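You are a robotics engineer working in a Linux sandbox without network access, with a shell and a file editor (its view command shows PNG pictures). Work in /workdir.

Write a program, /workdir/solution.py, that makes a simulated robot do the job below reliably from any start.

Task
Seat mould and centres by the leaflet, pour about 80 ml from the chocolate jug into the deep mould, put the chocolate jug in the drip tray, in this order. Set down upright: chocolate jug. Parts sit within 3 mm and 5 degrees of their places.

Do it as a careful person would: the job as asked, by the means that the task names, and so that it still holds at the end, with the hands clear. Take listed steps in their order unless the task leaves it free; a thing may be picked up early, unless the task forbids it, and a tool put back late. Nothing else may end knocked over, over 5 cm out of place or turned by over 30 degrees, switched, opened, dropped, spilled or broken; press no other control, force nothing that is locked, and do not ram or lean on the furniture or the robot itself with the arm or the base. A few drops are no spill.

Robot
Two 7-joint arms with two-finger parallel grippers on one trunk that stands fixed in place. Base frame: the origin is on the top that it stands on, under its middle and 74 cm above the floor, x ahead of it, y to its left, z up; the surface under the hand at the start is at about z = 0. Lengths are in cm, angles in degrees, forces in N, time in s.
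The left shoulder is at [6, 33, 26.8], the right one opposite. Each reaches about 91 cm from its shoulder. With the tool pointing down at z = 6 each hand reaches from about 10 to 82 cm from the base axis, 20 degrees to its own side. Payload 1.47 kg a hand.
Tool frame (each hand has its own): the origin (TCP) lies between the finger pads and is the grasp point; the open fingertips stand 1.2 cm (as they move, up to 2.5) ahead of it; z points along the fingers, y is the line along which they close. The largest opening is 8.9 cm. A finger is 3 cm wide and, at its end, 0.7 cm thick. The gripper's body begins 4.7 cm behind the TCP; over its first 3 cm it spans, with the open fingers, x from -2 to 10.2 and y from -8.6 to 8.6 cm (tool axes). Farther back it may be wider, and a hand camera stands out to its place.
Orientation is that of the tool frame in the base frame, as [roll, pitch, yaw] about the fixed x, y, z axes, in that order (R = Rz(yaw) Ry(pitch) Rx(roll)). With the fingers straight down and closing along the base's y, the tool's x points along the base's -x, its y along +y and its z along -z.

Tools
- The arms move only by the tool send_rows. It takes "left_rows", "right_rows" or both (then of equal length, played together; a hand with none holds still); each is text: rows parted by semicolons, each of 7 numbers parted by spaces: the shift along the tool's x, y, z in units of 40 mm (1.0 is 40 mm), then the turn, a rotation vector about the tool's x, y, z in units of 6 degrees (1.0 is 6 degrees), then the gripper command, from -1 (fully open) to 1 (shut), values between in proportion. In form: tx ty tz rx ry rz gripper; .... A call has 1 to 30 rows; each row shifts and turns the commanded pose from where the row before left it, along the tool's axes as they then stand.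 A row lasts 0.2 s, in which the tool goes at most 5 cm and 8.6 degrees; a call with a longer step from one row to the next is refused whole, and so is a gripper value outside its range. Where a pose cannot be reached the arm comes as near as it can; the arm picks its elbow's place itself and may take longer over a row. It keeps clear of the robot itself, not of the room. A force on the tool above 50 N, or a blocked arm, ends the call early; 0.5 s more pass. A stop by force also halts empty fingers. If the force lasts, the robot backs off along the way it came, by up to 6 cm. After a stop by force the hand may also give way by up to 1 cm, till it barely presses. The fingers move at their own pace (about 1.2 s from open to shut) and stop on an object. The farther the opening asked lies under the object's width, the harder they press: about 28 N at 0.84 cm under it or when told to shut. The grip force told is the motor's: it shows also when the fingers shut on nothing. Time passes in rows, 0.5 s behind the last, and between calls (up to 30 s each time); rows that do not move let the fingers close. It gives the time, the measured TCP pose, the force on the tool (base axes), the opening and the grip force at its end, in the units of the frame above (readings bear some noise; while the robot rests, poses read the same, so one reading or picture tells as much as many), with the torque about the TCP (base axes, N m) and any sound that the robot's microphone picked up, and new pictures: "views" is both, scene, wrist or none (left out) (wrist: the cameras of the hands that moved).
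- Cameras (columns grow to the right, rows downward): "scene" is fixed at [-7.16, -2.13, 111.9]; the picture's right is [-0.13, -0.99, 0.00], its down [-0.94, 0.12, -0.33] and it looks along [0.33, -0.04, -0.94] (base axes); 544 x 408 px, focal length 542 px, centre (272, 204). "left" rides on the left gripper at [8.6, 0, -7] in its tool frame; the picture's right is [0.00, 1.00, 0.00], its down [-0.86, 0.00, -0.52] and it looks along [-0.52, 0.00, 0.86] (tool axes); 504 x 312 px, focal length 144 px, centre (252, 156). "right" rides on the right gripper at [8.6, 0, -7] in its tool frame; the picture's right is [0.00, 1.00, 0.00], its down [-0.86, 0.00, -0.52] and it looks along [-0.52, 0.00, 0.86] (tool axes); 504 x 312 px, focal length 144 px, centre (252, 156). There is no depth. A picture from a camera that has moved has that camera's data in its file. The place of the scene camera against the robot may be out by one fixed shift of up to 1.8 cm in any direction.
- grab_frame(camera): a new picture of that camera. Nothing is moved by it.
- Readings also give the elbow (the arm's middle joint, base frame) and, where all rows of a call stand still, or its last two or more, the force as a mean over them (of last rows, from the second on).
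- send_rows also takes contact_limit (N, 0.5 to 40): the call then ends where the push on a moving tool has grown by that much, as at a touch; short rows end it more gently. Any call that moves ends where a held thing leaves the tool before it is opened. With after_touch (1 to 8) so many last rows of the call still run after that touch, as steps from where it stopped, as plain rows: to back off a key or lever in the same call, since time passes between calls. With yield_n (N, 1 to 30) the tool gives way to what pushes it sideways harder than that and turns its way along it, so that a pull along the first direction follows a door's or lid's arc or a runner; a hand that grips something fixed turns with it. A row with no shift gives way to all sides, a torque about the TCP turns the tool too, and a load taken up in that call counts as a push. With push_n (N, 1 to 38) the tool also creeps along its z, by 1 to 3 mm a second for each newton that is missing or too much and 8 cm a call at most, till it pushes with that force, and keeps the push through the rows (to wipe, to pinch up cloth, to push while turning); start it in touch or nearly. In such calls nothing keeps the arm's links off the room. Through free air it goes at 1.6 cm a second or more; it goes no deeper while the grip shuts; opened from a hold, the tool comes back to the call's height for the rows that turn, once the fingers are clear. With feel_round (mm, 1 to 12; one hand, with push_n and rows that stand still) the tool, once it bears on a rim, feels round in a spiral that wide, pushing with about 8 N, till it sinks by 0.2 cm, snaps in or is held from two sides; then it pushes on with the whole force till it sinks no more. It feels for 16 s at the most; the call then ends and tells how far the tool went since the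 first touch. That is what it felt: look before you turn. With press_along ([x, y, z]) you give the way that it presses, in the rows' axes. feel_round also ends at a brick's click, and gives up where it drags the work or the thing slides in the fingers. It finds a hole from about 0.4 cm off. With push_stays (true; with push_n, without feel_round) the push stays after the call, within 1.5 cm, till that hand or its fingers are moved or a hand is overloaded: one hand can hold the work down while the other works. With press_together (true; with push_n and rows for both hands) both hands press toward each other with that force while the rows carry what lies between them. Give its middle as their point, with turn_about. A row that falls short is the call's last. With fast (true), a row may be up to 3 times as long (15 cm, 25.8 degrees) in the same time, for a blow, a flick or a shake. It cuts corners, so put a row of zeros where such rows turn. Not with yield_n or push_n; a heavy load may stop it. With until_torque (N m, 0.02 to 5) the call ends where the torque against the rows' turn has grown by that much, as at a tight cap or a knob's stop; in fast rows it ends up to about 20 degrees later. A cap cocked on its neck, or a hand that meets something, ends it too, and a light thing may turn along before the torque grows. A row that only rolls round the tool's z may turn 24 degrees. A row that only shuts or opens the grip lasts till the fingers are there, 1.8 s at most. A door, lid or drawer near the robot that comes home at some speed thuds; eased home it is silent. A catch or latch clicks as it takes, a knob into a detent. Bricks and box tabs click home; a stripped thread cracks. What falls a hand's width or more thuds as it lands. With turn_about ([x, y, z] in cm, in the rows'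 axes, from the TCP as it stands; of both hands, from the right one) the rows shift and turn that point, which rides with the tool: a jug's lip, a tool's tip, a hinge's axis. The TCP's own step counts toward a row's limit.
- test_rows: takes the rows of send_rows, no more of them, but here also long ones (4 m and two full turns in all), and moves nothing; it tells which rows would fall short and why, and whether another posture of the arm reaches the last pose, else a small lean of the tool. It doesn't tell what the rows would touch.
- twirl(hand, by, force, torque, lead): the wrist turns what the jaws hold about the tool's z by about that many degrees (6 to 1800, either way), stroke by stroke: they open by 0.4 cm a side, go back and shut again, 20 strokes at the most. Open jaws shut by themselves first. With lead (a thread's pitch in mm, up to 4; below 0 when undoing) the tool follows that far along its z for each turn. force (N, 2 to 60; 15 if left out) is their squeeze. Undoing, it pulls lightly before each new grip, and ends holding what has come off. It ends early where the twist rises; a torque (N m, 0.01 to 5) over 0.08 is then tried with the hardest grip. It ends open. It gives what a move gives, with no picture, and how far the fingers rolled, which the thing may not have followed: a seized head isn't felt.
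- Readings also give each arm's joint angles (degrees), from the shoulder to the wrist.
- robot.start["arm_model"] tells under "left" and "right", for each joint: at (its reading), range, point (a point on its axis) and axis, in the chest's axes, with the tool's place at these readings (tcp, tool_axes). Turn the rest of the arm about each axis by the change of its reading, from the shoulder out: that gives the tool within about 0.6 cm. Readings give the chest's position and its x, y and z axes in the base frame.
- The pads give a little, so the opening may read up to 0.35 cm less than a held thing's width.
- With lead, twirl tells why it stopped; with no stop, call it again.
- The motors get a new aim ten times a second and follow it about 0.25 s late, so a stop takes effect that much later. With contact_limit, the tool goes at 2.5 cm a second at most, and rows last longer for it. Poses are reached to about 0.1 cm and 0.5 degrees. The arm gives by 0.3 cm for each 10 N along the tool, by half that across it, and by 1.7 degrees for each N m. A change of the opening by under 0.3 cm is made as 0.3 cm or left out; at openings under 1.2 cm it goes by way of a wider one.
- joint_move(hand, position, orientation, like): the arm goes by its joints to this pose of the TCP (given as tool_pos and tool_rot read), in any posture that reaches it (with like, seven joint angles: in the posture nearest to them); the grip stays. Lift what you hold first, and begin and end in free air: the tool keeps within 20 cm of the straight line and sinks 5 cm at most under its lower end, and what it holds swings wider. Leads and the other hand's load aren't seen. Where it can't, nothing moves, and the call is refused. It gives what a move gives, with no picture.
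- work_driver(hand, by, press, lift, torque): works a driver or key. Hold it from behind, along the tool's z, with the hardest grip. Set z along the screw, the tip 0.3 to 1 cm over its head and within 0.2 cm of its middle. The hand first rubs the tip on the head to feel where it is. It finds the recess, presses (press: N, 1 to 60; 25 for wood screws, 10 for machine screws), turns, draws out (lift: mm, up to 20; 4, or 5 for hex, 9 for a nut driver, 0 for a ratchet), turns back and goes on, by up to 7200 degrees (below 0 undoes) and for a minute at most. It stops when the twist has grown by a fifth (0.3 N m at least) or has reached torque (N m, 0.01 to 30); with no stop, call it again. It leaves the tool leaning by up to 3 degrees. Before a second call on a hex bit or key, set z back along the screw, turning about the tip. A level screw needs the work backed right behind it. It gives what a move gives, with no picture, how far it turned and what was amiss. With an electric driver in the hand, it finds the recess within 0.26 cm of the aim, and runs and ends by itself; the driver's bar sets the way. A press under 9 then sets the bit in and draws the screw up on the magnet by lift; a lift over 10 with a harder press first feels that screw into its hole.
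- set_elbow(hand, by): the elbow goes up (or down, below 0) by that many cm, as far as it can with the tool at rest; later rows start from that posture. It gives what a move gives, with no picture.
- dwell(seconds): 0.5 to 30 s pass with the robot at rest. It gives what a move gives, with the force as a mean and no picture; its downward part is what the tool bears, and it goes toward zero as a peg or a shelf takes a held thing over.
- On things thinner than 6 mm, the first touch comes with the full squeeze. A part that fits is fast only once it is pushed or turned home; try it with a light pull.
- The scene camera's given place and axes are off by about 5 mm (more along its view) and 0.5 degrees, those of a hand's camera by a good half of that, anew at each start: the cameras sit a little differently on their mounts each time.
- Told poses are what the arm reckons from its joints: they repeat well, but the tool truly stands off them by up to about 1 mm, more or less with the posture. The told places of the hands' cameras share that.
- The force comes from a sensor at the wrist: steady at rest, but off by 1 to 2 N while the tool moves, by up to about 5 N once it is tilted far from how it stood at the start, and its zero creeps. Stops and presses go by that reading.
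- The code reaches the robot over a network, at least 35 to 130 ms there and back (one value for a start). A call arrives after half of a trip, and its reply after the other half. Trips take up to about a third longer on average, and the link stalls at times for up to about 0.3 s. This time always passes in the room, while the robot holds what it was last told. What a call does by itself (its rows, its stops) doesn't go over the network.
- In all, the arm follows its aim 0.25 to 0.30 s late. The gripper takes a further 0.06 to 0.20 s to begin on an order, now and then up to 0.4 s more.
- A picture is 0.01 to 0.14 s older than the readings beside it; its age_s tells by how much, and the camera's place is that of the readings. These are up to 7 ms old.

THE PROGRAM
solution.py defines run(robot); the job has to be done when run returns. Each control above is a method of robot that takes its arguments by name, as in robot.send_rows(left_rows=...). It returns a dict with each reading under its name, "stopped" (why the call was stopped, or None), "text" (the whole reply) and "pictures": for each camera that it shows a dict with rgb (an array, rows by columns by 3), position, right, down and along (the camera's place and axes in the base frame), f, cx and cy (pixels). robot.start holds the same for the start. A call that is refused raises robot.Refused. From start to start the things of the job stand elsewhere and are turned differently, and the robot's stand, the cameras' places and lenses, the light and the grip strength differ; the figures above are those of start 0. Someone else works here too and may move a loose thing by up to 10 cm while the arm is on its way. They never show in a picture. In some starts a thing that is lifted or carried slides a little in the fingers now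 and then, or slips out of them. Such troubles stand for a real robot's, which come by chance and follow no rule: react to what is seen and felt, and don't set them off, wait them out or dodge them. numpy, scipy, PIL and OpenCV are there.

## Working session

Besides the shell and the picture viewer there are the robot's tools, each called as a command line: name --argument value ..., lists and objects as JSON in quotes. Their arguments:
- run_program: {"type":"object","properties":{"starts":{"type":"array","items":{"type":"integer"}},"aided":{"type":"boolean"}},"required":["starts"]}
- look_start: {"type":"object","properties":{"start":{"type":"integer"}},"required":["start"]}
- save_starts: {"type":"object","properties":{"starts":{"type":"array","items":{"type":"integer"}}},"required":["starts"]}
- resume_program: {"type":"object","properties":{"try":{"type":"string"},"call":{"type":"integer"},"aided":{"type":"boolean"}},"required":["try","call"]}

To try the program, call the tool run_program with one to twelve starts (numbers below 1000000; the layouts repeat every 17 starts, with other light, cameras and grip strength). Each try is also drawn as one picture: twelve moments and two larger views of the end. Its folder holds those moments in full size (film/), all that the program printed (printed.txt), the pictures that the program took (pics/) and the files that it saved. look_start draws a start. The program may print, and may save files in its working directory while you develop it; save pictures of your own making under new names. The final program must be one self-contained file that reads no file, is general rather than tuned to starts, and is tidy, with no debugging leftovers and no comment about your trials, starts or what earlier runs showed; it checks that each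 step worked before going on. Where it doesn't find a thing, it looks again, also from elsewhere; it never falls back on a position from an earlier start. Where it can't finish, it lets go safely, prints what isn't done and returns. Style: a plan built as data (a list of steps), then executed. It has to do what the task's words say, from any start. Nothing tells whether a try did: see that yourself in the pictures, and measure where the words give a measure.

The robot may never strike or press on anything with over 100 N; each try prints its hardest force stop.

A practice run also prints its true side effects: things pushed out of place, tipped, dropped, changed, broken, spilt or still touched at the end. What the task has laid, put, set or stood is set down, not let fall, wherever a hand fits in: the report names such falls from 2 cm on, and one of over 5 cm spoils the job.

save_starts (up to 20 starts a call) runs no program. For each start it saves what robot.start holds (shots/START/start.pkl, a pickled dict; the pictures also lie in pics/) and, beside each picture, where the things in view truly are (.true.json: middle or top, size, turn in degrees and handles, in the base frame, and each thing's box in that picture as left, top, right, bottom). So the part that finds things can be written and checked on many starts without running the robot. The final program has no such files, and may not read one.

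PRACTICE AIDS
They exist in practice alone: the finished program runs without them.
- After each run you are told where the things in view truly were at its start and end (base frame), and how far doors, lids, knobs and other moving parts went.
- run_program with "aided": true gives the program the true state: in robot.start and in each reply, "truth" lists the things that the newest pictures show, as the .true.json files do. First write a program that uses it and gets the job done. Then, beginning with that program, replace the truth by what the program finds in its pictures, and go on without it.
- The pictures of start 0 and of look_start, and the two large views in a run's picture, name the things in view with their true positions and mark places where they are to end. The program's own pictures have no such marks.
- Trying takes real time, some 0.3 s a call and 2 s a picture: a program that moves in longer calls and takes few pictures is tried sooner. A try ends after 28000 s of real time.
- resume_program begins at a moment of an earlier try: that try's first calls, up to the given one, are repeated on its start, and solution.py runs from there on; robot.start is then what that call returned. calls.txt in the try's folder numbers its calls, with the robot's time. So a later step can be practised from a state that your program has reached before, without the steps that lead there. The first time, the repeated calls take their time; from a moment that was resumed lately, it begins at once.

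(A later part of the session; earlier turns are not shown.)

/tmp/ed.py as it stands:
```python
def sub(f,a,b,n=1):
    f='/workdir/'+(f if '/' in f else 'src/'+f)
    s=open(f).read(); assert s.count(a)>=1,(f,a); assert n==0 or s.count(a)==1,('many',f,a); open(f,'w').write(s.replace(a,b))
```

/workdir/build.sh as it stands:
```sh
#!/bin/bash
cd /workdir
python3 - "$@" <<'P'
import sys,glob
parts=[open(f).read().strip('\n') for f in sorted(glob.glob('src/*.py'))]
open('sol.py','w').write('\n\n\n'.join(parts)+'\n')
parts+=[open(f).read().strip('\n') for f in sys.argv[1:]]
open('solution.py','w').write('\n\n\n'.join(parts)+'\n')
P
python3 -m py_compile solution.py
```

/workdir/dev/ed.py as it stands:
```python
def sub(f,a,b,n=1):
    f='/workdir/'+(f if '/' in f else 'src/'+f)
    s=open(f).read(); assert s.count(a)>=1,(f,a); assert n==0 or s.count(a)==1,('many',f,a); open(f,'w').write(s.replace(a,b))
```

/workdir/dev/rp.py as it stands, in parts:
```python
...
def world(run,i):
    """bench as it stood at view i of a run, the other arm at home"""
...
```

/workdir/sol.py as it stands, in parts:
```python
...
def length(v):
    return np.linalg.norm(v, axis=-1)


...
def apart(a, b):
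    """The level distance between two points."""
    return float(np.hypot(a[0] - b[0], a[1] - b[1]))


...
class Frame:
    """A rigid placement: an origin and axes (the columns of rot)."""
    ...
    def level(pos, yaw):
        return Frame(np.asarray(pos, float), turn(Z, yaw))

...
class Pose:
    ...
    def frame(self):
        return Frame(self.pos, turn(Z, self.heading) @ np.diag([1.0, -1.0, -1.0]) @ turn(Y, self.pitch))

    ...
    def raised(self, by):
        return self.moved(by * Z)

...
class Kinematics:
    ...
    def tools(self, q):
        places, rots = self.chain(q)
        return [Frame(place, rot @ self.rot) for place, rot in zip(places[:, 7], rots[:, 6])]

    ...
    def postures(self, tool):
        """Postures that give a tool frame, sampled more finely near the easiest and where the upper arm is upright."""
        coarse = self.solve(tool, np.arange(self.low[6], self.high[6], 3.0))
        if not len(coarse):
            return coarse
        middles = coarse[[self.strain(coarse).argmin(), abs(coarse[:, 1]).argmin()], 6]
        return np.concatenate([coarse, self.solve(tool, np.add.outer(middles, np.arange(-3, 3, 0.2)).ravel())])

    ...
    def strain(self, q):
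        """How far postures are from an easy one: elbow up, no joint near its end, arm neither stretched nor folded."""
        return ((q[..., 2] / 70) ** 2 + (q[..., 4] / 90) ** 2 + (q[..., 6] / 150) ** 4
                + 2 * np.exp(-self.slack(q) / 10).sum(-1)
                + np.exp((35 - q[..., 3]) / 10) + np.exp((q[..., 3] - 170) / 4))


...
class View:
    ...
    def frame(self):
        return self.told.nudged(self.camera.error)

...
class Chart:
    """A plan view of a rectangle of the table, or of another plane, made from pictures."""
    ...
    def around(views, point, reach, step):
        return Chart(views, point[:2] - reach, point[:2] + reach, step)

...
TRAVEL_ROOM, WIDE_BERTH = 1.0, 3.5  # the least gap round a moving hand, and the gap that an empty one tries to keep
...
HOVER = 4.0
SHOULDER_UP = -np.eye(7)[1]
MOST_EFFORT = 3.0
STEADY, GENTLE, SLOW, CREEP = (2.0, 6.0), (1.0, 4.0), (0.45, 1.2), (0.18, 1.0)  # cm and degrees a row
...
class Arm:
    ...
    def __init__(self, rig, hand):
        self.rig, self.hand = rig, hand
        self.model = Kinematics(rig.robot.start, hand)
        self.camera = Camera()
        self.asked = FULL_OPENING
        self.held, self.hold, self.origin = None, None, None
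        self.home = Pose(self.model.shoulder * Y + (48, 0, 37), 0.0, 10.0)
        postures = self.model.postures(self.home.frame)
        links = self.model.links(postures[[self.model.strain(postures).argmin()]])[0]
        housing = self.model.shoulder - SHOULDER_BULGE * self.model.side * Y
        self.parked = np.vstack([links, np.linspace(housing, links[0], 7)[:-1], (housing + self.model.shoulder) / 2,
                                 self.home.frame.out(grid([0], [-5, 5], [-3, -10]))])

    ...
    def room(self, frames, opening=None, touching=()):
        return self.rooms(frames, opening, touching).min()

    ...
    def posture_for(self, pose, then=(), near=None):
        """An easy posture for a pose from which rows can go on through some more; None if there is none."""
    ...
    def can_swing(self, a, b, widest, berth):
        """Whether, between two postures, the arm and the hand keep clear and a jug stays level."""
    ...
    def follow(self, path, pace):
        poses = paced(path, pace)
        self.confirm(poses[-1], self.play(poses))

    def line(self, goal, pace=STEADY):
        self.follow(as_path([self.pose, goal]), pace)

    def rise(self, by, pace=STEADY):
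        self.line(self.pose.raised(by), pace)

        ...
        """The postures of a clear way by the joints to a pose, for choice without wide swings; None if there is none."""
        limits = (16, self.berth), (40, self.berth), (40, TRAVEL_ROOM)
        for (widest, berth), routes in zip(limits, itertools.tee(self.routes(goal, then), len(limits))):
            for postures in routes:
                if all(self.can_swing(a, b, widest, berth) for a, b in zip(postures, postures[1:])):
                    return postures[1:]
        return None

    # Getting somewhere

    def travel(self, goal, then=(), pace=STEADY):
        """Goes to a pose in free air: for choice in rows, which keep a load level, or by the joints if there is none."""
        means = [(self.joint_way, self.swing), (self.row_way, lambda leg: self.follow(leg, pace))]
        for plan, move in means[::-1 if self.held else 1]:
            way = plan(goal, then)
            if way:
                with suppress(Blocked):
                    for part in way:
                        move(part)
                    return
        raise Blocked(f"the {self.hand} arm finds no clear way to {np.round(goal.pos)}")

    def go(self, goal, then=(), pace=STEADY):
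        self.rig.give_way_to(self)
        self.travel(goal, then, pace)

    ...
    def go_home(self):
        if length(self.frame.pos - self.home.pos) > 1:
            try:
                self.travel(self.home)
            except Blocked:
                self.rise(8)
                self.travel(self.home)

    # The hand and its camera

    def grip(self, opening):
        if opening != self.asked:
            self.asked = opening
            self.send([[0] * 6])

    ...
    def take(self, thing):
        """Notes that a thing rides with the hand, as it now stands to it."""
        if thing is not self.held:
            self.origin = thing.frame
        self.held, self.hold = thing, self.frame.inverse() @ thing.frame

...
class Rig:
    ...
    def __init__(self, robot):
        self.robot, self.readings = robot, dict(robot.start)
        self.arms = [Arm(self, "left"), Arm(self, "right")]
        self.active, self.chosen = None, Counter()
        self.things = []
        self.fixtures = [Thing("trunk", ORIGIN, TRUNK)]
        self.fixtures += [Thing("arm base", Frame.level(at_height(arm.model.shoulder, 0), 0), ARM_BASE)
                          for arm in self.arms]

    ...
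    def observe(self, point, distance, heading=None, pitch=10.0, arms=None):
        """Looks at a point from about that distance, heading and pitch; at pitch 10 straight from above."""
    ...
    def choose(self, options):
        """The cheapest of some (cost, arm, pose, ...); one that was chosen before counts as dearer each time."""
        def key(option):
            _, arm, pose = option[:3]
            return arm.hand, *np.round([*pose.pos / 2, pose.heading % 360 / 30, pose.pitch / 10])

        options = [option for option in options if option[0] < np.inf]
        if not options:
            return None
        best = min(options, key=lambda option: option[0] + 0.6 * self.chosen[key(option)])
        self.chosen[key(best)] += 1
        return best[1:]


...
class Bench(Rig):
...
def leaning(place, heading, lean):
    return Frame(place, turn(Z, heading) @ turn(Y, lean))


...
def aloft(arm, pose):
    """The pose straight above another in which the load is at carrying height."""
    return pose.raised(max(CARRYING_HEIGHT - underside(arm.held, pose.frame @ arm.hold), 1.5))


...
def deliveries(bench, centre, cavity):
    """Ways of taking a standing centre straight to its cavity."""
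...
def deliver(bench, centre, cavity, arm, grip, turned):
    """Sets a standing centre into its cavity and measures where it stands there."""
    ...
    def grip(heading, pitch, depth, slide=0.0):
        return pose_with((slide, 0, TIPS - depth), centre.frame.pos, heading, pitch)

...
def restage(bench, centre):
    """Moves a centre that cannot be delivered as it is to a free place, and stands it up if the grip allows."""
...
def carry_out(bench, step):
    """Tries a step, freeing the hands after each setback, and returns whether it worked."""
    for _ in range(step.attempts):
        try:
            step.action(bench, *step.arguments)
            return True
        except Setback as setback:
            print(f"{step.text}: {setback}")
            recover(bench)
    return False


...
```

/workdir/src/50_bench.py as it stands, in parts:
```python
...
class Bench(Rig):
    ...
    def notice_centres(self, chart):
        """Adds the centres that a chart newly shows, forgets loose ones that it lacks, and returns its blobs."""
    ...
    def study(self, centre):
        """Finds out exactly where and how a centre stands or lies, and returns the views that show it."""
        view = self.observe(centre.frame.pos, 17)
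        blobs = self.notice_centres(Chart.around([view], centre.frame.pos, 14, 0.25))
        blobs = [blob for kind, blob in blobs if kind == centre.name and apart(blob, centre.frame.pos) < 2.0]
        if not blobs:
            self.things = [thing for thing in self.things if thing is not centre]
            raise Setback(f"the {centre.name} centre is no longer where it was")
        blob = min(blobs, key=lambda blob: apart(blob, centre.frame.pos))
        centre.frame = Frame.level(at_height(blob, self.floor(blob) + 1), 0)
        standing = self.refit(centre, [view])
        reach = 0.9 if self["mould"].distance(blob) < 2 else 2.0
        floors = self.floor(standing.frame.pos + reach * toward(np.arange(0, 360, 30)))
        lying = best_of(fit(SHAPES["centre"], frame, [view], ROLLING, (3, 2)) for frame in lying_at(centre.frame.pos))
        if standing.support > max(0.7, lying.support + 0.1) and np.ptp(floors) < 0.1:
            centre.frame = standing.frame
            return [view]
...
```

View /tmp/m.png

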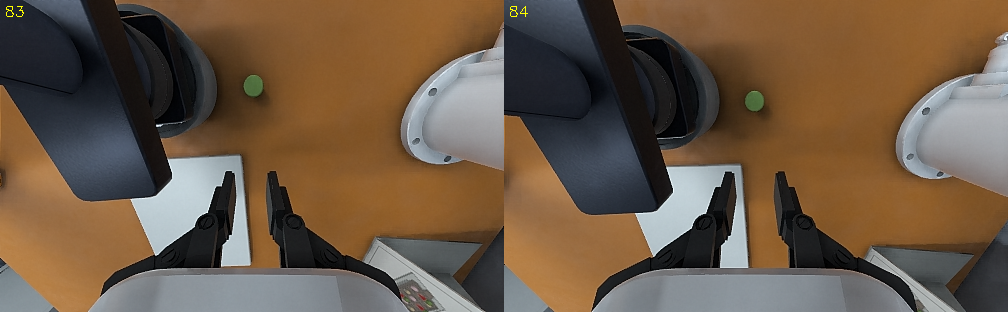

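```bash
cd /workdir; ./py - <<'E'
from ed import sub
A='40_arms.py'
sub(A,'''    # Getting somewhere

    def travel(self, goal, then=(), pace=STEADY):
        """Goes to a pose in free air: for choice in rows, which keep a load level, or by the joints if there is none."""
        means = [(self.joint_way, self.swing), (self.row_way, lambda leg: self.follow(leg, pace))]
        for plan, move in means[::-1 if self.held else 1]:
''','''    def grow(self, tree, aim, steps):
        """Adds to a tree of ways some short swings toward a posture; returns the way that gets nearest."""
        way = min(tree, key=lambda way: length(way[-1] - aim))
        for _ in range(steps):
            posture = way[-1] + (aim - way[-1]) * 15 / max(abs(aim - way[-1]).max(), 15)
            if not (length(aim - way[-1]) > 0.1 and self.room(self.model.tools(posture[None])) > TRAVEL_ROOM
                    and self.can_swing(way[-1], posture, 16, TRAVEL_ROOM)):
                break
            way = [*way, posture]
            tree.append(way)
        return way

    def winding_way(self, goal, then=()):
        """The postures of a way out of or into a tight place, searched for at random from both ends; or None."""
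        end, random = self.posture_for(goal, then), np.random.default_rng(0)
        if end is None:
            return None
        trees = [[self.posture]], [[end]]
        for first in [0, 1] * 200:
            aim = random.dirichlet([0.5] * 3) @ [self.posture, end, self.home_posture] + random.normal(0, 20, 7)
            one = self.grow(trees[first], aim, 2)
            other = self.grow(trees[1 - first], one[-1], 20)
            if length(one[-1] - other[-1]) <= 0.1:
                return self.shortened((one + other[-2::-1])[::-1 if first else 1])
        return None

    def shortened(self, postures):
        """The postures after the first that a way cannot do without."""
        skip = next(i for i in range(len(postures) - 1, 0, -1)
                    if i == 1 or self.can_swing(postures[0], postures[i], 16, self.berth))
        return [postures[skip], *(self.shortened(postures[skip:]) if skip < len(postures) - 1 else ())]

    # Getting somewhere

    def travel(self, goal, then=(), pace=STEADY):
        """Goes to a pose in free air: with a load for choice in rows, which keep it level, else by the joints."""
        means = [(self.joint_way, self.swing), (self.row_way, lambda leg: self.follow(leg, pace))]
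        for plan, move in [*means[::-1 if self.held else 1], (self.winding_way, self.swing)]:
''')
sub(A,'''        links = self.model.links(postures[[self.model.strain(postures).argmin()]])[0]
''','''        self.home_posture = postures[self.model.strain(postures).argmin()]
        links = self.model.links(self.home_posture[None])[0]
''')
sub(A,'''            try:
                self.travel(self.home)
            except Blocked:
                self.rise(8)
                self.travel(self.home)
''','''            self.travel(self.home)
''')
sub(A,'''        self.active, self.chosen = None, Counter()
''','''        self.active, self.chosen, self.last_choice = None, Counter(), None
''')
sub(A,'''        options = [option for option in options if option[0] < np.inf]
        if not options:
            return None
        best = min(options, key=lambda option: option[0] + 0.6 * self.chosen[key(option)])
        self.chosen[key(best)] += 1
        return best[1:]
''','''        options = [option for option in options if option[0] < np.inf and self.chosen[key(option)] < MOST_USES]
        if not options:
            return None
        best = min(options, key=lambda option: option[0] + 0.6 * self.chosen[key(option)])
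        self.last_choice = key(best)
        self.chosen[self.last_choice] += 1
        return best[1:]

    def rule_out_last_choice(self):
        self.chosen[self.last_choice] = MOST_USES
''')
sub(A,'MOST_EFFORT = 3.0','MOST_EFFORT, MOST_USES = 3.0, 4')
sub('90_plan.py','''            print(f"{step.text}: {setback}")
''','''            print(f"{step.text}: {setback}")
            if isinstance(setback, Blocked):
                bench.rule_out_last_choice()
''')
E
./build.sh dev/log.py; cat > /tmp/t1.py <<'E'
from rp import *
import sol,time
def pick(bench,arm,centre,grip):
    t=time.time(); arm.asked=3.4; print('PICK',arm.hand,grip); arm.go(grip.raised(HOVER),[grip]); print(time.time()-t)
    arm.line(grip); arm.asked=1.93; arm.take(centre); arm.line(aloft(arm,arm.pose)); print('held')
sol.pick_centre=pick; sol.check_grip=lambda a:None
def stop(*a,**k): raise KeyError
sol.see_centre_in_hand=stop; sol.lower=stop
b,a,s=world('027_start209',83)
c=min(b.centres,key=lambda c:apart(c.frame.pos,(1,9.1))); c.frame=Frame.level([1,9.1,1],0)
t=time.time()
try: deliver(b,c,(2,2),*b.choose(deliveries(b,c,(2,2))))
except KeyError: pass
print(time.time()-t)
b,a,s=world('027_start207',23)
c=min(b.centres,key=lambda c:apart(c.frame.pos,(18.5,19.2))); c.frame=leaning(np.array([18.5,19.2,1]),175,90)
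t=time.time()
try: restage(b,c)
except KeyError: pass
print(time.time()-t)
E
./py /tmp/t1.py
```

```text
PICK right Pose(pos=array([1.  , 9.1 , 3.84]), heading=106.00962157684995, pitch=0.0)
 joint right [ 41  18  31 116 -20  61 -41] [24.92  9.82 11.35] h124 p-13 stray 1.5
 joint right [ 22  25  62 126 -50  61  22] [19.52  8.73  7.9 ] h96 p-12 stray 1.3
 joint right [ 16  40  70 126 -59  66  31] [16.76  8.73  4.76] h93 p-10 stray 0.3
 joint right [ 16  55  83 129 -66  71  35] [6.22 8.91 5.36] h102 p-6 stray 1.3
 joint right [ 15  64  91 132 -70  74  38] [1.   9.1  7.84] h106 p-0 stray 0.2
1.3009543418884277
 rows right 4 [ 17  66  84 132 -75  70  40] [1.   9.1  3.84] h106 p-0
 rows right 4 [ 15  64  91 132 -70  74  38] [1.   9.1  8.04] h106 p-0
held
 rows right 30 [-54  70  91 126 -73  80  -8] [ 47.34 -15.59   8.04] h78 p-0
 rows right 3 [-58  71  91 125 -74  80 -11] [ 49.32 -18.92   8.04] h76 p-0
1.636763572692871
PICK right Pose(pos=array([17.9 , 19.25,  2.99]), heading=175.0, pitch=0)
 joint right [ 76 -29  -4 132   6  47 -16] [17.78  9.8  37.  ] h86 p30 stray 6.9
 joint right [  7 -19  -6 116  -2  73   2] [ 48.   -33.01  37.  ] h-0 p10 stray 9.1
 joint right [ 68  25  10 112  -6  43 -94] [17.9  19.25  6.99] h175 p0 stray 13.7
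0.5656239986419678
 rows right 4 [ 69  29   9 113  -7  38 -93] [17.9  19.25  2.99] h175 p0
 rows right 4 [ 68  25  10 112  -6  44 -94] [17.9  19.25  7.22] h175 p0
held
 rows right 30 [  21   17  -18  140  119   48 -152] [ 54.28 -19.78   6.93] h49 p58
 rows right 5 [  19   26  -17  131  135   52 -155] [ 61.74 -21.94   6.89] h37 p66
2.1121227741241455
```

```bash
cd /workdir; ./py - <<'E'
from ed import sub
sub('50_bench.py','''        view = self.observe(centre.frame.pos, 17)
        blobs = self.notice_centres(Chart.around([view], centre.frame.pos, 14, 0.25))
        blobs = [blob for kind, blob in blobs if kind == centre.name and apart(blob, centre.frame.pos) < 2.0]
''','''        blobs = []
        with suppress(Blocked):
            view = self.observe(centre.frame.pos, 17)
            blobs = [blob for kind, blob in self.notice_centres(Chart.around([view], centre.frame.pos, 14, 0.25))
                     if kind == centre.name and apart(blob, centre.frame.pos) < 2.0]
''')
sub('50_bench.py','centre is no longer where it was")\n        blob =','centre is not to be seen where it was")\n        blob =')
E
./build.sh dev/log.py; cat > dev/rep.sh <<'E'
#!/bin/bash
# short report of the runs with a number
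for r in /workdir/runs/$1_*; do echo == $(basename $r); grep "SETBACK\|TRUTH\|REFUSED\|gauge [0-9N]\|tilt_keeping" $r/log.txt | awk '!($2=="TRUTH" && $1<60)' | cut -c1-150 | uniq -c -f1 | cut -c6- | head -${2:-25}; done
E
chmod +x dev/rep.sh
```

```text
(no output)
```

run_program --starts '[207,209,212,208,210,211,213,214]' --aided true

```text
start 207: the program ran to its end; ended at 1176 s after 680 calls; force stops 0; side effects: none; picture: runs/029_start207/film.png
truly, at the start (base frame, cm): steel carrier middle [29.5, -1.2, 0.7], turned 95.0 degrees; deep mould middle [42.9, -31.8, 3.0], turned -84.0 degrees; marshmallow centre middle [22.4, 43.6, 1.0], turned -81.0 degrees; biscuit centre middle [29.3, 48.5, 1.0], turned -31.0 degrees; marzipan centre middle [58.1, 39.6, 1.0], turned 114.0 degrees; biscuit centre middle [26.7, 33.9, 1.8], turned 52.0 degrees; marzipan centre middle [36.0, 27.3, 1.8], turned -127.0 degrees; marshmallow centre middle [19.2, 30.2, 1.0], turned 86.0 degrees; marshmallow centre middle [18.2, 24.3, 1.0], turned 85.0 degrees; marzipan centre middle [36.3, 23.2, 1.8], turned -49.0 degrees; biscuit centre middle [31.1, 22.9, 1.8], turned 176.0 degrees; marzipan centre middle [42.3, 23.9, 1.0], turned -27.0 degrees; biscuit centre middle [28.0, 16.4, 1.8], turned 167.0 degrees; marshmallow centre middle [18.5, 19.2, 1.0], turned 85.0 degrees; chocolate jug middle [22.5, -25.3, 4.3], turned 140.0 degrees; drip tray top [28.4, -43.8, 0.4], turned -91.0 degrees
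truly, at the end (base frame, cm): steel carrier middle [29.5, -1.2, 0.7], turned 95.0 degrees; deep mould middle [29.5, -1.3, 1.5], turned -85.0 degrees; marshmallow centre middle [33.7, -7.7, 1.9], turned 37.0 degrees; biscuit centre middle [32.5, 5.9, 1.9], turned -107.0 degrees; marzipan centre middle [32.9, 1.3, 1.9], turned 54.0 degrees; biscuit centre middle [33.2, -3.2, 1.9], turned 23.0 degrees; marzipan centre middle [29.0, 5.6, 1.9], turned -126.0 degrees; marshmallow centre middle [29.3, 1.0, 1.9], turned 32.0 degrees; marshmallow centre middle [29.8, -3.5, 1.9], turned 161.0 degrees; marzipan centre middle [26.1, -3.7, 1.9], turned -64.0 degrees; biscuit centre middle [25.7, 0.7, 1.9], turned 159.0 degrees; marzipan centre middle [30.1, -8.0, 1.9], turned -73.0 degrees; biscuit centre middle [26.6, -8.3, 1.9], turned 153.0 degrees; marshmallow centre middle [25.4, 5.3, 1.9], turned -73.0 degrees; chocolate jug middle [28.7, -43.7, 4.7], turned 34.0 degrees; drip tray top [28.4, -43.8, 0.4], turned -91.0 degrees
seat a marshmallow centre in row 3, place 1: the marshmallow centre is not to be seen where it was
seat a marshmallow centre in row 3, place 1: the marshmallow centre is no longer where it was
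seat a marshmallow centre in row 3, place 1: the marshmallow centre is not to be seen where it was
seat a marshmallow centre in row 3, place 1: the marshmallow centre is not between the fingers
seat a marshmallow centre in row 3, place 1: the marshmallow centre is not between the fingers
seat a marshmallow centre in row 3, place 1: the marshmallow centre is not between the fingers
poured about 96 ml
All done.
real 1724 cpu 152 pics 138

start 209: the program ran to its end; ended at 716 s after 401 calls; force stops 0; side effects: none; picture: runs/029_start209/film.png
truly, at the start (base frame, cm): steel carrier middle [48.0, -14.9, 0.7], turned -15.0 degrees; deep mould middle [71.7, 12.5, 3.0], turned -1.0 degrees; marshmallow centre middle [11.2, 12.2, 1.0], turned -32.0 degrees; biscuit centre middle [19.0, 12.5, 1.0], turned -99.0 degrees; marzipan centre middle [1.0, 9.1, 1.0], turned 63.0 degrees; biscuit centre middle [16.9, -2.0, 1.8], turned -2.0 degrees; marzipan centre middle [19.6, 3.6, 1.8], turned 24.0 degrees; marshmallow centre middle [16.7, -7.2, 1.8], turned -2.0 degrees; marshmallow centre middle [23.3, -9.6, 1.8], turned -55.0 degrees; marzipan centre middle [31.8, 9.6, 1.0], turned -4.0 degrees; biscuit centre middle [22.1, -2.1, 1.8], turned -2.0 degrees; marzipan centre middle [26.1, 4.6, 1.8], turned 164.0 degrees; biscuit centre middle [26.6, -4.6, 1.8], turned -106.0 degrees; marshmallow centre middle [28.1, -10.7, 1.8], turned 136.0 degrees; chocolate jug middle [67.4, -2.4, 4.3], turned -94.0 degrees; drip tray top [87.8, -7.9, 0.4], turned 17.0 degrees
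truly, at the end (base frame, cm): steel carrier middle [48.0, -14.9, 0.7], turned -15.0 degrees; deep mould middle [48.1, -14.9, 1.5], turned -15.0 degrees; marshmallow centre middle [40.5, -16.7, 1.9], turned -91.0 degrees; biscuit centre middle [53.8, -20.1, 1.9], turned -142.0 degrees; marzipan centre middle [49.3, -19.0, 1.9], turned 33.0 degrees; biscuit centre middle [44.9, -17.8, 1.9], turned 14.0 degrees; marzipan centre middle [54.7, -16.7, 1.9], turned -22.0 degrees; marshmallow centre middle [50.2, -15.5, 1.9], turned 28.0 degrees; marshmallow centre middle [45.8, -14.3, 1.9], turned -40.0 degrees; marzipan centre middle [46.7, -10.7, 1.9], turned -34.0 degrees; biscuit centre middle [51.2, -12.0, 1.9], turned 13.0 degrees; marzipan centre middle [41.4, -13.2, 1.9], turned 163.0 degrees; biscuit centre middle [42.4, -9.7, 1.9], turned -90.0 degrees; marshmallow centre middle [55.7, -13.1, 1.9], turned 151.0 degrees; chocolate jug middle [87.0, -8.1, 4.7], turned -163.0 degrees; drip tray top [87.8, -7.9, 0.4], turned 17.0 degrees
seat a biscuit centre in row 3, place 4: the biscuit centre is not where it should be between the fingers
seat a biscuit centre in row 3, place 4: the biscuit centre is not to be seen where it was
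poured about 87 ml
All done.
real 1114 cpu 43 pics 109

start 212: the program ran to its end; ended at 1008 s after 600 calls; force stops 0; side effects: none; picture: runs/029_start212/film.png
truly, at the start (base frame, cm): steel carrier middle [50.8, -1.1, 0.7], turned -110.0 degrees; deep mould middle [79.9, 11.4, 3.0], turned -5.0 degrees; marshmallow centre middle [8.8, -3.0, 1.3], turned -146.0 degrees; biscuit centre middle [7.2, 13.6, 1.0], turned 143.0 degrees; marzipan centre middle [13.0, 17.8, 1.0], turned 89.0 degrees; biscuit centre middle [17.1, 4.4, 1.8], turned -28.0 degrees; marzipan centre middle [24.2, 25.0, 1.0], turned 109.0 degrees; marshmallow centre middle [17.5, -12.7, 1.0], turned 77.0 degrees; marshmallow centre middle [23.6, -0.2, 1.8], turned 0.0 degrees; marzipan centre middle [21.4, 17.2, 1.0], turned -101.0 degrees; biscuit centre middle [21.0, 4.7, 1.8], turned -86.0 degrees; marzipan centre middle [28.9, 7.8, 1.8], turned 46.0 degrees; biscuit centre middle [33.8, 9.9, 1.0], turned 33.0 degrees; marshmallow centre middle [29.1, -10.7, 1.0], turned 99.0 degrees; chocolate jug middle [70.6, -6.1, 4.3], turned 108.0 degrees; drip tray top [90.9, -11.1, 0.4], turned 29.0 degrees
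truly, at the end (base frame, cm): steel carrier middle [50.8, -1.1, 0.7], turned -110.0 degrees; deep mould middle [50.8, -1.1, 1.5], turned -110.0 degrees; marshmallow centre middle [51.7, -8.7, 1.9], turned -167.0 degrees; biscuit centre middle [56.6, 4.1, 1.9], turned -167.0 degrees; marzipan centre middle [54.9, -0.2, 1.9], turned 31.0 degrees; biscuit centre middle [53.3, -4.4, 1.9], turned -73.0 degrees; marzipan centre middle [53.3, 5.3, 1.9], turned 79.0 degrees; marshmallow centre middle [51.5, 1.1, 1.9], turned 122.0 degrees; marzipan centre middle [48.5, -7.4, 1.9], turned -147.0 degrees; biscuit centre middle [48.3, 2.4, 1.9], turned -116.0 degrees; marzipan centre middle [46.7, -1.9, 1.9], turned 16.0 degrees; biscuit centre middle [45.1, -6.3, 1.9], turned 18.0 degrees; marshmallow centre middle [49.7, 6.7, 1.9], turned 130.0 degrees; chocolate jug middle [37.2, -18.4, 4.2], turned 143.0 degrees; drip tray top [43.3, -22.3, 0.4], turned -52.0 degrees; leaflet middle [62.9, 32.0, 13.3], turned -6.0 degrees
poured about 78 ml
stand the jug in the drip tray: the jug did not come to rest where it should
stand the jug in the drip tray: the jug cannot be made out
stand the jug in the drip tray: the jug cannot be made out
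stand the jug in the drip tray: the jug cannot be made out
stand the jug in the drip tray: the jug cannot be made out
stand the jug in the drip tray: the jug is not where it was
Not done: stand the jug in the drip tray
real 1477 cpu 88 pics 178

start 208: the program ran to its end; ended at 714 s after 420 calls; force stops 0; side effects: none; picture: runs/029_start208/film.png
truly, at the start (base frame, cm): steel carrier middle [41.8, 2.7, 0.7], turned -107.0 degrees; deep mould middle [45.9, -30.5, 3.0], turned -94.0 degrees; marshmallow centre middle [28.9, 44.8, 1.0], turned 87.0 degrees; biscuit centre middle [44.5, 46.0, 1.8], turned -103.0 degrees; marzipan centre middle [52.4, 43.7, 1.8], turned -108.0 degrees; biscuit centre middle [43.7, 39.4, 1.8], turned -38.0 degrees; marzipan centre middle [48.4, 39.8, 1.8], turned -103.0 degrees; marshmallow centre middle [21.4, 30.6, 1.0], turned 128.0 degrees; marshmallow centre middle [31.2, 37.4, 1.0], turned -96.0 degrees; marzipan centre middle [45.7, 34.0, 1.8], turned -31.0 degrees; biscuit centre middle [42.2, 35.9, 1.8], turned -103.0 degrees; marzipan centre middle [46.0, 29.6, 1.8], turned -103.0 degrees; biscuit centre middle [41.0, 30.8, 1.8], turned -103.0 degrees; marshmallow centre middle [25.5, 7.8, 1.0], turned -126.0 degrees; chocolate jug middle [22.1, -20.4, 4.3], turned 140.0 degrees; drip tray top [28.4, -36.9, 0.4], turned -82.0 degrees
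truly, at the end (base frame, cm): steel carrier middle [41.8, 2.7, 0.7], turned -107.0 degrees; deep mould middle [41.9, 2.8, 1.5], turned -107.0 degrees; marshmallow centre middle [43.3, -4.9, 1.9], turned 11.0 degrees; biscuit centre middle [47.4, 8.3, 1.9], turned -147.0 degrees; marzipan centre middle [46.0, 3.8, 1.9], turned -152.0 degrees; biscuit centre middle [44.7, -0.4, 1.9], turned -84.0 degrees; marzipan centre middle [44.0, 9.3, 1.9], turned -148.0 degrees; marshmallow centre middle [41.2, 0.5, 1.9], turned 98.0 degrees; marzipan centre middle [40.0, -3.9, 1.9], turned -75.0 degrees; biscuit centre middle [39.1, 6.1, 1.9], turned -103.0 degrees; marzipan centre middle [37.8, 1.6, 1.9], turned -147.0 degrees; biscuit centre middle [36.4, -2.8, 1.9], turned -147.0 degrees; marshmallow centre middle [40.5, 10.4, 1.9], turned -142.0 degrees; chocolate jug middle [28.4, -36.4, 4.7], turned 107.0 degrees; drip tray top [28.4, -36.9, 0.4], turned -82.0 degrees; mould rest middle [46.0, -30.5, 1.0], turned -94.0 degrees
poured about 84 ml
All done.
real 1224 cpu 39 pics 106

start 210: the program ran to its end; ended at 1023 s after 563 calls; force stops 0; side effects: none; picture: runs/029_start210/film.png
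truly, at the start (base frame, cm): steel carrier middle [25.6, -9.4, 0.7], turned 163.0 degrees; deep mould middle [36.3, -44.3, 3.0], turned -88.0 degrees; marshmallow centre middle [26.8, 25.8, 1.8], turned -58.0 degrees; biscuit centre middle [32.1, 34.5, 1.0], turned 60.0 degrees; marzipan centre middle [25.7, 39.5, 1.0], turned 83.0 degrees; biscuit centre middle [28.6, 21.2, 1.8], turned -89.0 degrees; marzipan centre middle [47.8, 24.0, 1.0], turned 90.0 degrees; marshmallow centre middle [9.3, 10.9, 1.0], turned -101.0 degrees; marshmallow centre middle [23.5, 15.9, 1.8], turned -89.0 degrees; marzipan centre middle [49.1, 18.1, 1.0], turned 99.0 degrees; biscuit centre middle [31.7, 16.1, 1.8], turned 133.0 degrees; marzipan centre middle [37.1, 5.3, 1.0], turned 8.0 degrees; biscuit centre middle [31.6, 8.6, 1.8], turned 119.0 degrees; marshmallow centre middle [18.3, 8.7, 1.0], turned 94.0 degrees; chocolate jug middle [22.0, -28.6, 4.3], turned 154.0 degrees; leaflet middle [57.6, -7.9, 13.3], turned -81.0 degrees
truly, at the end (base frame, cm): steel carrier middle [25.6, -9.4, 0.7], turned 163.0 degrees; deep mould middle [25.5, -9.3, 1.5], turned -17.0 degrees; marshmallow centre middle [33.2, -8.0, 1.9], turned -88.0 degrees; biscuit centre middle [20.0, -4.1, 1.9], turned -14.0 degrees; marzipan centre middle [24.4, -5.2, 1.9], turned 80.0 degrees; biscuit centre middle [28.8, -6.6, 1.9], turned -104.0 degrees; marzipan centre middle [18.9, -7.4, 1.9], turned 30.0 degrees; marshmallow centre middle [23.4, -8.6, 1.9], turned -132.0 degrees; marshmallow centre middle [27.6, -10.0, 1.9], turned -119.0 degrees; marzipan centre middle [32.0, -11.3, 1.9], turned 84.0 degrees; biscuit centre middle [22.3, -12.1, 1.9], turned 88.0 degrees; marzipan centre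 middle [26.7, -13.3, 1.9], turned -4.0 degrees; biscuit centre middle [31.1, -14.8, 1.9], turned 105.0 degrees; marshmallow centre middle [17.9, -10.7, 1.9], turned 32.0 degrees; chocolate jug middle [16.4, -49.9, 4.7], turned 66.0 degrees; drip tray top [15.9, -50.5, 0.4], turned -63.0 degrees
pour 80 ml into the mould: the jug does not sit in the hand as it should
pour 80 ml into the mould: the jug is not where it was
pour 80 ml into the mould: the jug is not where it was
poured about 82 ml
All done.
real 1533 cpu 79 pics 143

start 211: the program ran to its end; ended at 771 s after 437 calls; force stops 0; side effects: none; picture: runs/029_start211/film.png
truly, at the start (base frame, cm): steel carrier middle [32.6, -0.7, 0.7], turned -75.0 degrees; deep mould middle [45.8, -30.9, 3.0], turned -86.0 degrees; marshmallow centre middle [25.7, 35.3, 1.8], turned 129.0 degrees; biscuit centre middle [33.7, 40.7, 1.8], turned -173.0 degrees; marzipan centre middle [55.1, 39.0, 1.0], turned 115.0 degrees; biscuit centre middle [36.6, 31.2, 1.8], turned 86.0 degrees; marzipan centre middle [41.0, 34.2, 1.8], turned 9.0 degrees; marshmallow centre middle [27.4, 29.5, 1.8], turned 47.0 degrees; marshmallow centre middle [30.3, 24.9, 1.8], turned -164.0 degrees; marzipan centre middle [53.8, 27.1, 1.0], turned -1.0 degrees; biscuit centre middle [42.5, 27.0, 1.8], turned 105.0 degrees; marzipan centre middle [51.8, 11.8, 1.0], turned -87.0 degrees; biscuit centre middle [38.9, 22.9, 1.8], turned -60.0 degrees; marshmallow centre middle [30.7, 15.8, 1.0], turned -55.0 degrees; chocolate jug middle [31.2, -23.3, 4.3], turned 82.0 degrees; drip tray top [22.4, -39.6, 0.4], turned -56.0 degrees
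truly, at the end (base frame, cm): steel carrier middle [32.6, -0.7, 0.7], turned -75.0 degrees; deep mould middle [32.6, -0.6, 1.5], turned -74.0 degrees; marshmallow centre middle [38.0, -6.3, 1.9], turned 99.0 degrees; biscuit centre middle [34.2, 6.9, 1.9], turned 127.0 degrees; marzipan centre middle [35.6, 2.6, 1.9], turned 70.0 degrees; biscuit centre middle [36.6, -1.9, 1.9], turned 41.0 degrees; marzipan centre middle [30.8, 5.9, 1.9], turned -36.0 degrees; marshmallow centre middle [32.0, 1.5, 1.9], turned 32.0 degrees; marshmallow centre middle [33.2, -2.9, 1.9], turned -179.0 degrees; marzipan centre middle [34.5, -7.2, 1.9], turned -45.0 degrees; biscuit centre middle [28.6, 0.7, 1.9], turned 60.0 degrees; marzipan centre middle [29.8, -3.8, 1.9], turned -117.0 degrees; biscuit centre middle [30.9, -8.2, 1.9], turned -75.0 degrees; marshmallow centre middle [27.3, 5.0, 1.9], turned -8.0 degrees; chocolate jug middle [22.6, -38.9, 4.7], turned 73.0 degrees; drip tray top [22.4, -39.6, 0.4], turned -56.0 degrees
poured about 81 ml
All done.
real 1303 cpu 47 pics 112

start 213: the program ran to its end; ended at 800 s after 456 calls; force stops 1, the hardest at 61 N; side effects: centre marshmallow broken; picture: runs/029_start213/film.png
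truly, at the start (base frame, cm): steel carrier middle [28.2, 4.2, 0.7], turned 169.0 degrees; deep mould middle [50.2, -25.6, 3.0], turned -77.0 degrees; marshmallow centre middle [42.4, 49.3, 1.0], turned -44.0 degrees; biscuit centre middle [42.2, 44.5, 1.8], turned 74.0 degrees; marzipan centre middle [59.4, 40.0, 1.0], turned 2.0 degrees; biscuit centre middle [39.9, 38.6, 1.8], turned -3.0 degrees; marzipan centre middle [46.7, 37.6, 1.8], turned -66.0 degrees; marshmallow centre middle [34.8, 36.6, 1.8], turned -90.0 degrees; marshmallow centre middle [34.8, 31.4, 1.8], turned -90.0 degrees; marzipan centre middle [57.5, 28.7, 1.0], turned -130.0 degrees; biscuit centre middle [40.0, 31.4, 1.8], turned -90.0 degrees; marzipan centre middle [58.1, 10.9, 1.0], turned 155.0 degrees; biscuit centre middle [48.9, 11.5, 1.0], turned 135.0 degrees; marshmallow centre middle [34.2, 24.9, 1.8], turned -16.0 degrees; chocolate jug middle [27.6, -20.6, 4.3], turned -1.0 degrees; drip tray top [27.6, -37.3, 0.4], turned -56.0 degrees
truly, at the end (base frame, cm): steel carrier middle [28.2, 4.5, 0.7], turned 168.0 degrees; deep mould middle [28.2, 4.6, 1.5], turned -12.0 degrees; marshmallow centre middle [35.6, 6.6, 1.9], turned -134.0 degrees; biscuit centre middle [22.1, 9.4, 1.9], turned -2.0 degrees; marzipan centre middle [27.0, 8.9, 1.9], turned -60.0 degrees; biscuit centre middle [31.2, 7.6, 1.9], turned -64.0 degrees; marzipan centre middle [21.3, 6.0, 1.8], turned -141.0 degrees; marshmallow centre middle [25.8, 5.4, 1.7], turned -152.0 degrees; marshmallow centre middle [30.5, 3.9, 1.9], turned -104.0 degrees; marzipan centre middle [34.9, 3.1, 1.9], turned -176.0 degrees; biscuit centre middle [25.1, 1.5, 1.9], turned -151.0 degrees; marzipan centre middle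 [29.7, 0.5, 1.9], turned 110.0 degrees; biscuit centre middle [34.1, -0.5, 1.9], turned 104.0 degrees; marshmallow centre middle [20.8, 2.4, 1.9], turned -16.0 degrees; chocolate jug middle [26.3, -34.5, 4.7], turned 107.0 degrees; drip tray top [26.6, -35.1, 0.4], turned -57.0 degrees
pour 80 ml into the mould: the left arm did not get through: stopped (left hand): the held thing left the tool; the commanded pose is now the measured one
poured about 95 ml
stand the jug in the drip tray: the left arm did not get through: stopped (left hand): the force on the tool passed its limit at 61 N (the readings are from after the stop); the commanded pose is now the measured one
stand the jug in the drip tray: the jug did not come to rest where it should
All done.
real 1281 cpu 76 pics 122

start 214: the program ran to its end; ended at 1023 s after 560 calls; force stops 0; side effects: none; picture: runs/029_start214/film.png
truly, at the start (base frame, cm): steel carrier middle [30.2, 7.7, 0.7], turned -87.0 degrees; deep mould middle [41.5, -31.1, 3.0], turned -92.0 degrees; marshmallow centre middle [21.1, 48.7, 1.0], turned 27.0 degrees; biscuit centre middle [37.5, 52.9, 1.0], turned -112.0 degrees; marzipan centre middle [39.6, 47.3, 1.0], turned 0.0 degrees; biscuit centre middle [35.4, 36.7, 1.8], turned -92.0 degrees; marzipan centre middle [40.6, 36.5, 1.8], turned -92.0 degrees; marshmallow centre middle [16.2, 28.4, 1.0], turned 77.0 degrees; marshmallow centre middle [20.4, 34.6, 1.0], turned 39.0 degrees; marzipan centre middle [43.4, 32.1, 1.8], turned 24.0 degrees; biscuit centre middle [32.4, 31.1, 1.8], turned 38.0 degrees; marzipan centre middle [40.1, 27.6, 1.8], turned -162.0 degrees; biscuit centre middle [32.2, 25.0, 1.8], turned -159.0 degrees; marshmallow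 centre middle [16.8, 23.8, 1.0], turned 47.0 degrees; chocolate jug middle [23.0, -18.2, 4.3], turned -90.0 degrees; drip tray top [24.9, -35.6, 0.4], turned -87.0 degrees
truly, at the end (base frame, cm): steel carrier middle [30.2, 7.7, 0.7], turned -87.0 degrees; deep mould middle [30.2, 7.6, 1.5], turned -87.0 degrees; marshmallow centre middle [34.2, 1.0, 1.9], turned -68.0 degrees; biscuit centre middle [33.4, 14.7, 1.9], turned -173.0 degrees; marzipan centre middle [33.7, 10.1, 1.9], turned -147.0 degrees; biscuit centre middle [33.9, 5.6, 1.9], turned -137.0 degrees; marzipan centre middle [29.8, 14.5, 1.9], turned -138.0 degrees; marshmallow centre middle [30.4, 5.4, 1.9], turned 137.0 degrees; marshmallow centre middle [30.1, 9.9, 1.9], turned 28.0 degrees; marzipan centre middle [30.6, 0.8, 1.9], turned -21.0 degrees; biscuit centre middle [26.4, 9.7, 1.9], turned 37.0 degrees; marzipan centre middle [26.8, 5.1, 1.9], turned 155.0 degrees; biscuit centre middle [27.0, 0.6, 1.9], turned -175.0 degrees; marshmallow centre middle [26.2, 14.4, 1.9], turned 89.0 degrees; chocolate jug middle [24.5, -34.8, 4.7], turned 104.0 degrees; drip tray top [24.9, -35.6, 0.4], turned -87.0 degrees
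pour 80 ml into the mould: too little has run out of the jug
poured about 81 ml
All done.
real 1843 cpu 77 pics 140
```

```bash
cd /workdir
dev/rep.sh 029 40 | grep -v "TRUTH marz\|TRUTH bisc" | sed 's/; the commanded.*//' | cut -c1-130
```

```text
== 029_start207
 1  133.2     TRUTH marshmallow centre [ 59.9 -21.1   1.3] 25 -> [ 59.5 -21.4   1. ] 0
 1  184.0   REFUSED joint_move was refused: it found no way there; nothing moved right [93.0, 1.0, -14.0, 135.0, -77.0, 8.0, 99.0]
 1  223.1     TRUTH marshmallow centre [ 63.  -33.    1.3] 166 -> [ 62.7 -32.9   1. ] 180
 1  353.3     TRUTH marshmallow centre [ 63.  -30.    1.3] 166 -> [ 62.7 -29.9   1. ] 180
 1  404.7 SETBACK the marshmallow centre is not to be seen where it was
 1  427.3     TRUTH marshmallow centre [22.4 43.6  1. ] 0 -> [19.5 43.5  1. ] 2
 1  427.3     TRUTH marshmallow centre [19.5 43.5  1. ] 2 -> [17.8 43.5  1. ] 1
 1  427.3 SETBACK the marshmallow centre is no longer where it was
 1  428.7     TRUTH marshmallow centre [17.8 43.5  1. ] 1 -> [13.1 43.3  1. ] 0
 1  430.2 SETBACK the marshmallow centre is not to be seen where it was
 3  483.1 SETBACK the marshmallow centre is not between the fingers
 1 1082.5   REFUSED joint_move was refused: it found no way there; nothing moved right [48.0, -15.0, 19.0, 140.0, -23.0, 34.0, 22.
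 1 1082.5   REFUSED joint_move was refused: it found no way there; nothing moved right [42.0, -6.0, -8.0, 150.0, 54.0, 42.0, -122.
 1 1082.5   REFUSED joint_move was refused: it found no way there; nothing moved right [40.0, -6.0, -5.0, 150.0, 54.0, 43.0, -122.
 1 1082.5   REFUSED joint_move was refused: it found no way there; nothing moved right [48.0, -3.0, 6.0, 127.0, 33.0, 19.0, -26.0]
 2 1082.5   REFUSED joint_move was refused: it found no way there; nothing moved right [26.0, 3.0, 6.0, 139.0, 43.0, 55.0, -132.0]
 1 1082.5   REFUSED joint_move was refused: it found no way there; nothing moved right [48.0, -6.0, 8.0, 137.0, 8.0, 18.0, 5.0] [3
 1 1082.5   REFUSED joint_move was refused: it found no way there; nothing moved right [56.0, -15.0, -13.0, 160.0, 66.0, 25.0, -11
 1 1082.5   REFUSED joint_move was refused: it found no way there; nothing moved right [53.0, -14.0, -11.0, 160.0, 67.0, 26.0, -11
 1 1082.5   REFUSED joint_move was refused: it found no way there; nothing moved right [45.0, -3.0, 7.0, 126.0, 41.0, 14.0, -41.0]
 1 1082.5   REFUSED joint_move was refused: it found no way there; nothing moved right [20.0, 11.0, 14.0, 127.0, 30.0, 64.0, -138.
 1 1082.5   REFUSED joint_move was refused: it found no way there; nothing moved right [21.0, 11.0, 13.0, 127.0, 31.0, 64.0, -139.
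 1 1104.5     gauge 95.93304785344571
 1 1104.5     tilt_keeping 80.71483374697195
 1 1104.5     tilt_keeping 59.78837893749503
 1 1139.3     gauge None
== 029_start208
 1  218.0     TRUTH marshmallow centre [48.1 57.   1.3] 166 -> [47.8 56.9  1. ] 180
 1  602.4   REFUSED joint_move was refused: it found no way there; nothing moved left [38.0, -17.0, 2.0, 163.0, -1.0, -16.0, 1.0] 
 1  602.4   REFUSED joint_move was refused: it found no way there; nothing moved left [40.0, -2.0, 0.0, 163.0, -1.0, -16.0, 0.0] [
 1  602.4   REFUSED send_rows was refused: row 1 steps farther than a row can; n None 0 0
 1  612.0     gauge 96.56407810048456
 1  612.0     tilt_keeping 80.465070708277
 1  612.0     tilt_keeping 59.63043546940387
 1  646.7     gauge 36.82811774588986
 1  646.7     tilt_keeping 89.9
 1  646.7     tilt_keeping 76.07392223233208
 1  682.3     gauge 12.51250734666879
== 029_start209
 1  369.5 SETBACK the biscuit centre is not where it should be between the fingers
 1  373.8 SETBACK the biscuit centre is not to be seen where it was
 1  622.4     gauge 97.78264083752872
 1  622.4     tilt_keeping 79.99298619825312
 1  622.4     tilt_keeping 59.32515008188228
 1  657.2     gauge 27.906681723537663
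 1  657.2     tilt_keeping 84.34924283119912
 1  657.2     tilt_keeping 79.19095810824486
 1  690.3     gauge 11.182210258025828
== 029_start210
 1  150.7     TRUTH marshmallow centre [ 57.  -39.    1.3] 23 -> [ 56.6 -39.1   1. ] 0
 1  782.1 SETBACK the jug does not sit in the hand as it should
 2  815.9 SETBACK the jug is not where it was
 1  914.2     gauge 96.52681405923893
 1  914.2     tilt_keeping 80.47960861206737
 1  914.2     tilt_keeping 59.63973499474513
 1  949.1     gauge 32.6198658132054
 1  949.1     tilt_keeping 89.14130793878961
 1  949.1     tilt_keeping 77.50114862748448
 1  984.2     gauge 14.25790083675433
== 029_start211
 1  150.5     TRUTH marshmallow centre [ 66.1 -35.9   1.4] 166 -> [ 65.9 -36.    1. ] 180
 1  628.9   REFUSED joint_move was refused: it found no way there; nothing moved left [68.0, 10.0, 8.0, 81.0, -1.0, 51.0, -23.0] [
 1  635.0   REFUSED joint_move was refused: it found no way there; nothing moved left [72.0, 9.0, 2.0, 81.0, 4.0, 51.0, -25.0] [ 2
 1  673.6     gauge 102.10300307717938
 1  673.6     tilt_keeping 78.39030374167295
 1  673.6     tilt_keeping 58.236923127623065
 1  708.9     gauge 41.20650526166129
 1  708.9     tilt_keeping 86.98358708582188
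 1  708.9     tilt_keeping 74.65495299086129
 1  743.5     gauge 21.09253845061762
== 029_start212
 1  667.8     gauge 97.88529721420484
 1  667.8     tilt_keeping 79.95319209005919
 1  667.8     tilt_keeping 59.29943026014454
 1  702.4     gauge 19.600509833676433
 1  811.0     TRUTH drip tray [ 90.9 -11.1   0.6] 0 -> [ 93.1 -10.6   0.6] 0
 1  812.5 SETBACK the jug did not come to rest where it should
 1  819.3     TRUTH drip tray [ 93.  -10.6   0.6] 0 -> [ 64.4 -15.2   0.4] None
 1  825.1     TRUTH drip tray [ 64.4 -15.2   0.4] None -> [ 43.5 -22.3   0.4] None
 1  828.7     TRUTH chocolate jug [ 37.1 -19.3   4.9] 34 -> [ 37.2 -18.4   4.2] 40
 4  855.0 SETBACK the jug cannot be made out
 1 1003.6 SETBACK the jug is not where it was
== 029_start213
 1  545.9     TRUTH chocolate jug [ 27.6 -20.6   8.4] 0 -> [ 25.  -22.2   4.3] 0
 1  545.9 SETBACK the left arm did not get through: stopped (left hand): the held thing left the tool
 1  545.9   REFUSED send_rows was refused: row 1 steps farther than a row can; n None 0 0
 1  593.9     gauge 94.53383150485125
 1  593.9     tilt_keeping 81.27826837732603
 1  593.9     tilt_keeping 60.138585256851776
 1  628.7     gauge 17.823917777183862
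 1  628.7     tilt_keeping 82.6731884388136
 1  628.7     tilt_keeping 83.3146789149954
 1  660.5     gauge 0.023755403779840395
 1  666.6     TRUTH marshmallow centre [25.9  4.7  1.9] 0 -> [25.8  5.4  1.6] 1
 1  666.6     TRUTH chocolate jug [22.8  3.5  8.5] 0 -> [23.1  5.4  6.8] 8
 1  666.6 SETBACK the left arm did not get through: stopped (left hand): the force on the tool passed its limit at 61 N (the readi
 1  668.4     TRUTH chocolate jug [23.1  5.4  6.8] 8 -> [23.2  5.1 10.8] 2
 1  675.6     TRUTH chocolate jug [23.2  5.1 10.8] 2 -> [ 41.5 -14.4  18.4] 16
 1  677.8     TRUTH chocolate jug [ 41.5 -14.4  18.4] 16 -> [ 29.8 -22.   10.8] 14
 1  679.6     TRUTH chocolate jug [ 29.8 -22.   10.8] 14 -> [ 24.9 -22.2   9.7] 1
 1  684.0     TRUTH chocolate jug [ 24.9 -22.2   9.7] 1 -> [ 24.9 -22.3   4.9] 1
 1  686.6     TRUTH chocolate jug [ 24.8 -22.3   5.2] 1 -> [ 24.8 -22.5   4.3] 0
 1  733.8 SETBACK the jug did not come to rest where it should
 1  738.5     TRUTH drip tray [ 27.7 -37.4   0.4] None -> [ 26.6 -35.1   0.4] None
== 029_start214
 1  443.4   REFUSED joint_move was refused: it found no way there; nothing moved right [66.0, 12.0, 2.0, 81.0, -2.0, 48.0, 1.0] [3
 1  742.1     gauge 96.43958336276344
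 1  742.1     tilt_keeping 80.51449740445521
 1  742.1     tilt_keeping 59.661622476804254
 1  776.4     gauge 45.22248606465072
 1  776.4     tilt_keeping 89.9
 1  776.4     tilt_keeping 73.40271414330539
 1  811.3     gauge 25.88978528245741
 1  811.3     tilt_keeping 89.9
 1  811.3     tilt_keeping 79.95144517027437
 1  844.8     gauge 27.551061299539693
 1  844.8     tilt_keeping 89.9
 1  844.8     tilt_keeping 79.32388997229859
 1  878.8     gauge 26.879091486788575
 1  878.8     tilt_keeping 89.9
 1  878.8     tilt_keeping 79.57531192256674
 1  912.6     gauge 27.820089526702887
 1  912.6 SETBACK too little has run out of the jug
 1  991.7     gauge 15.129341709396808
```

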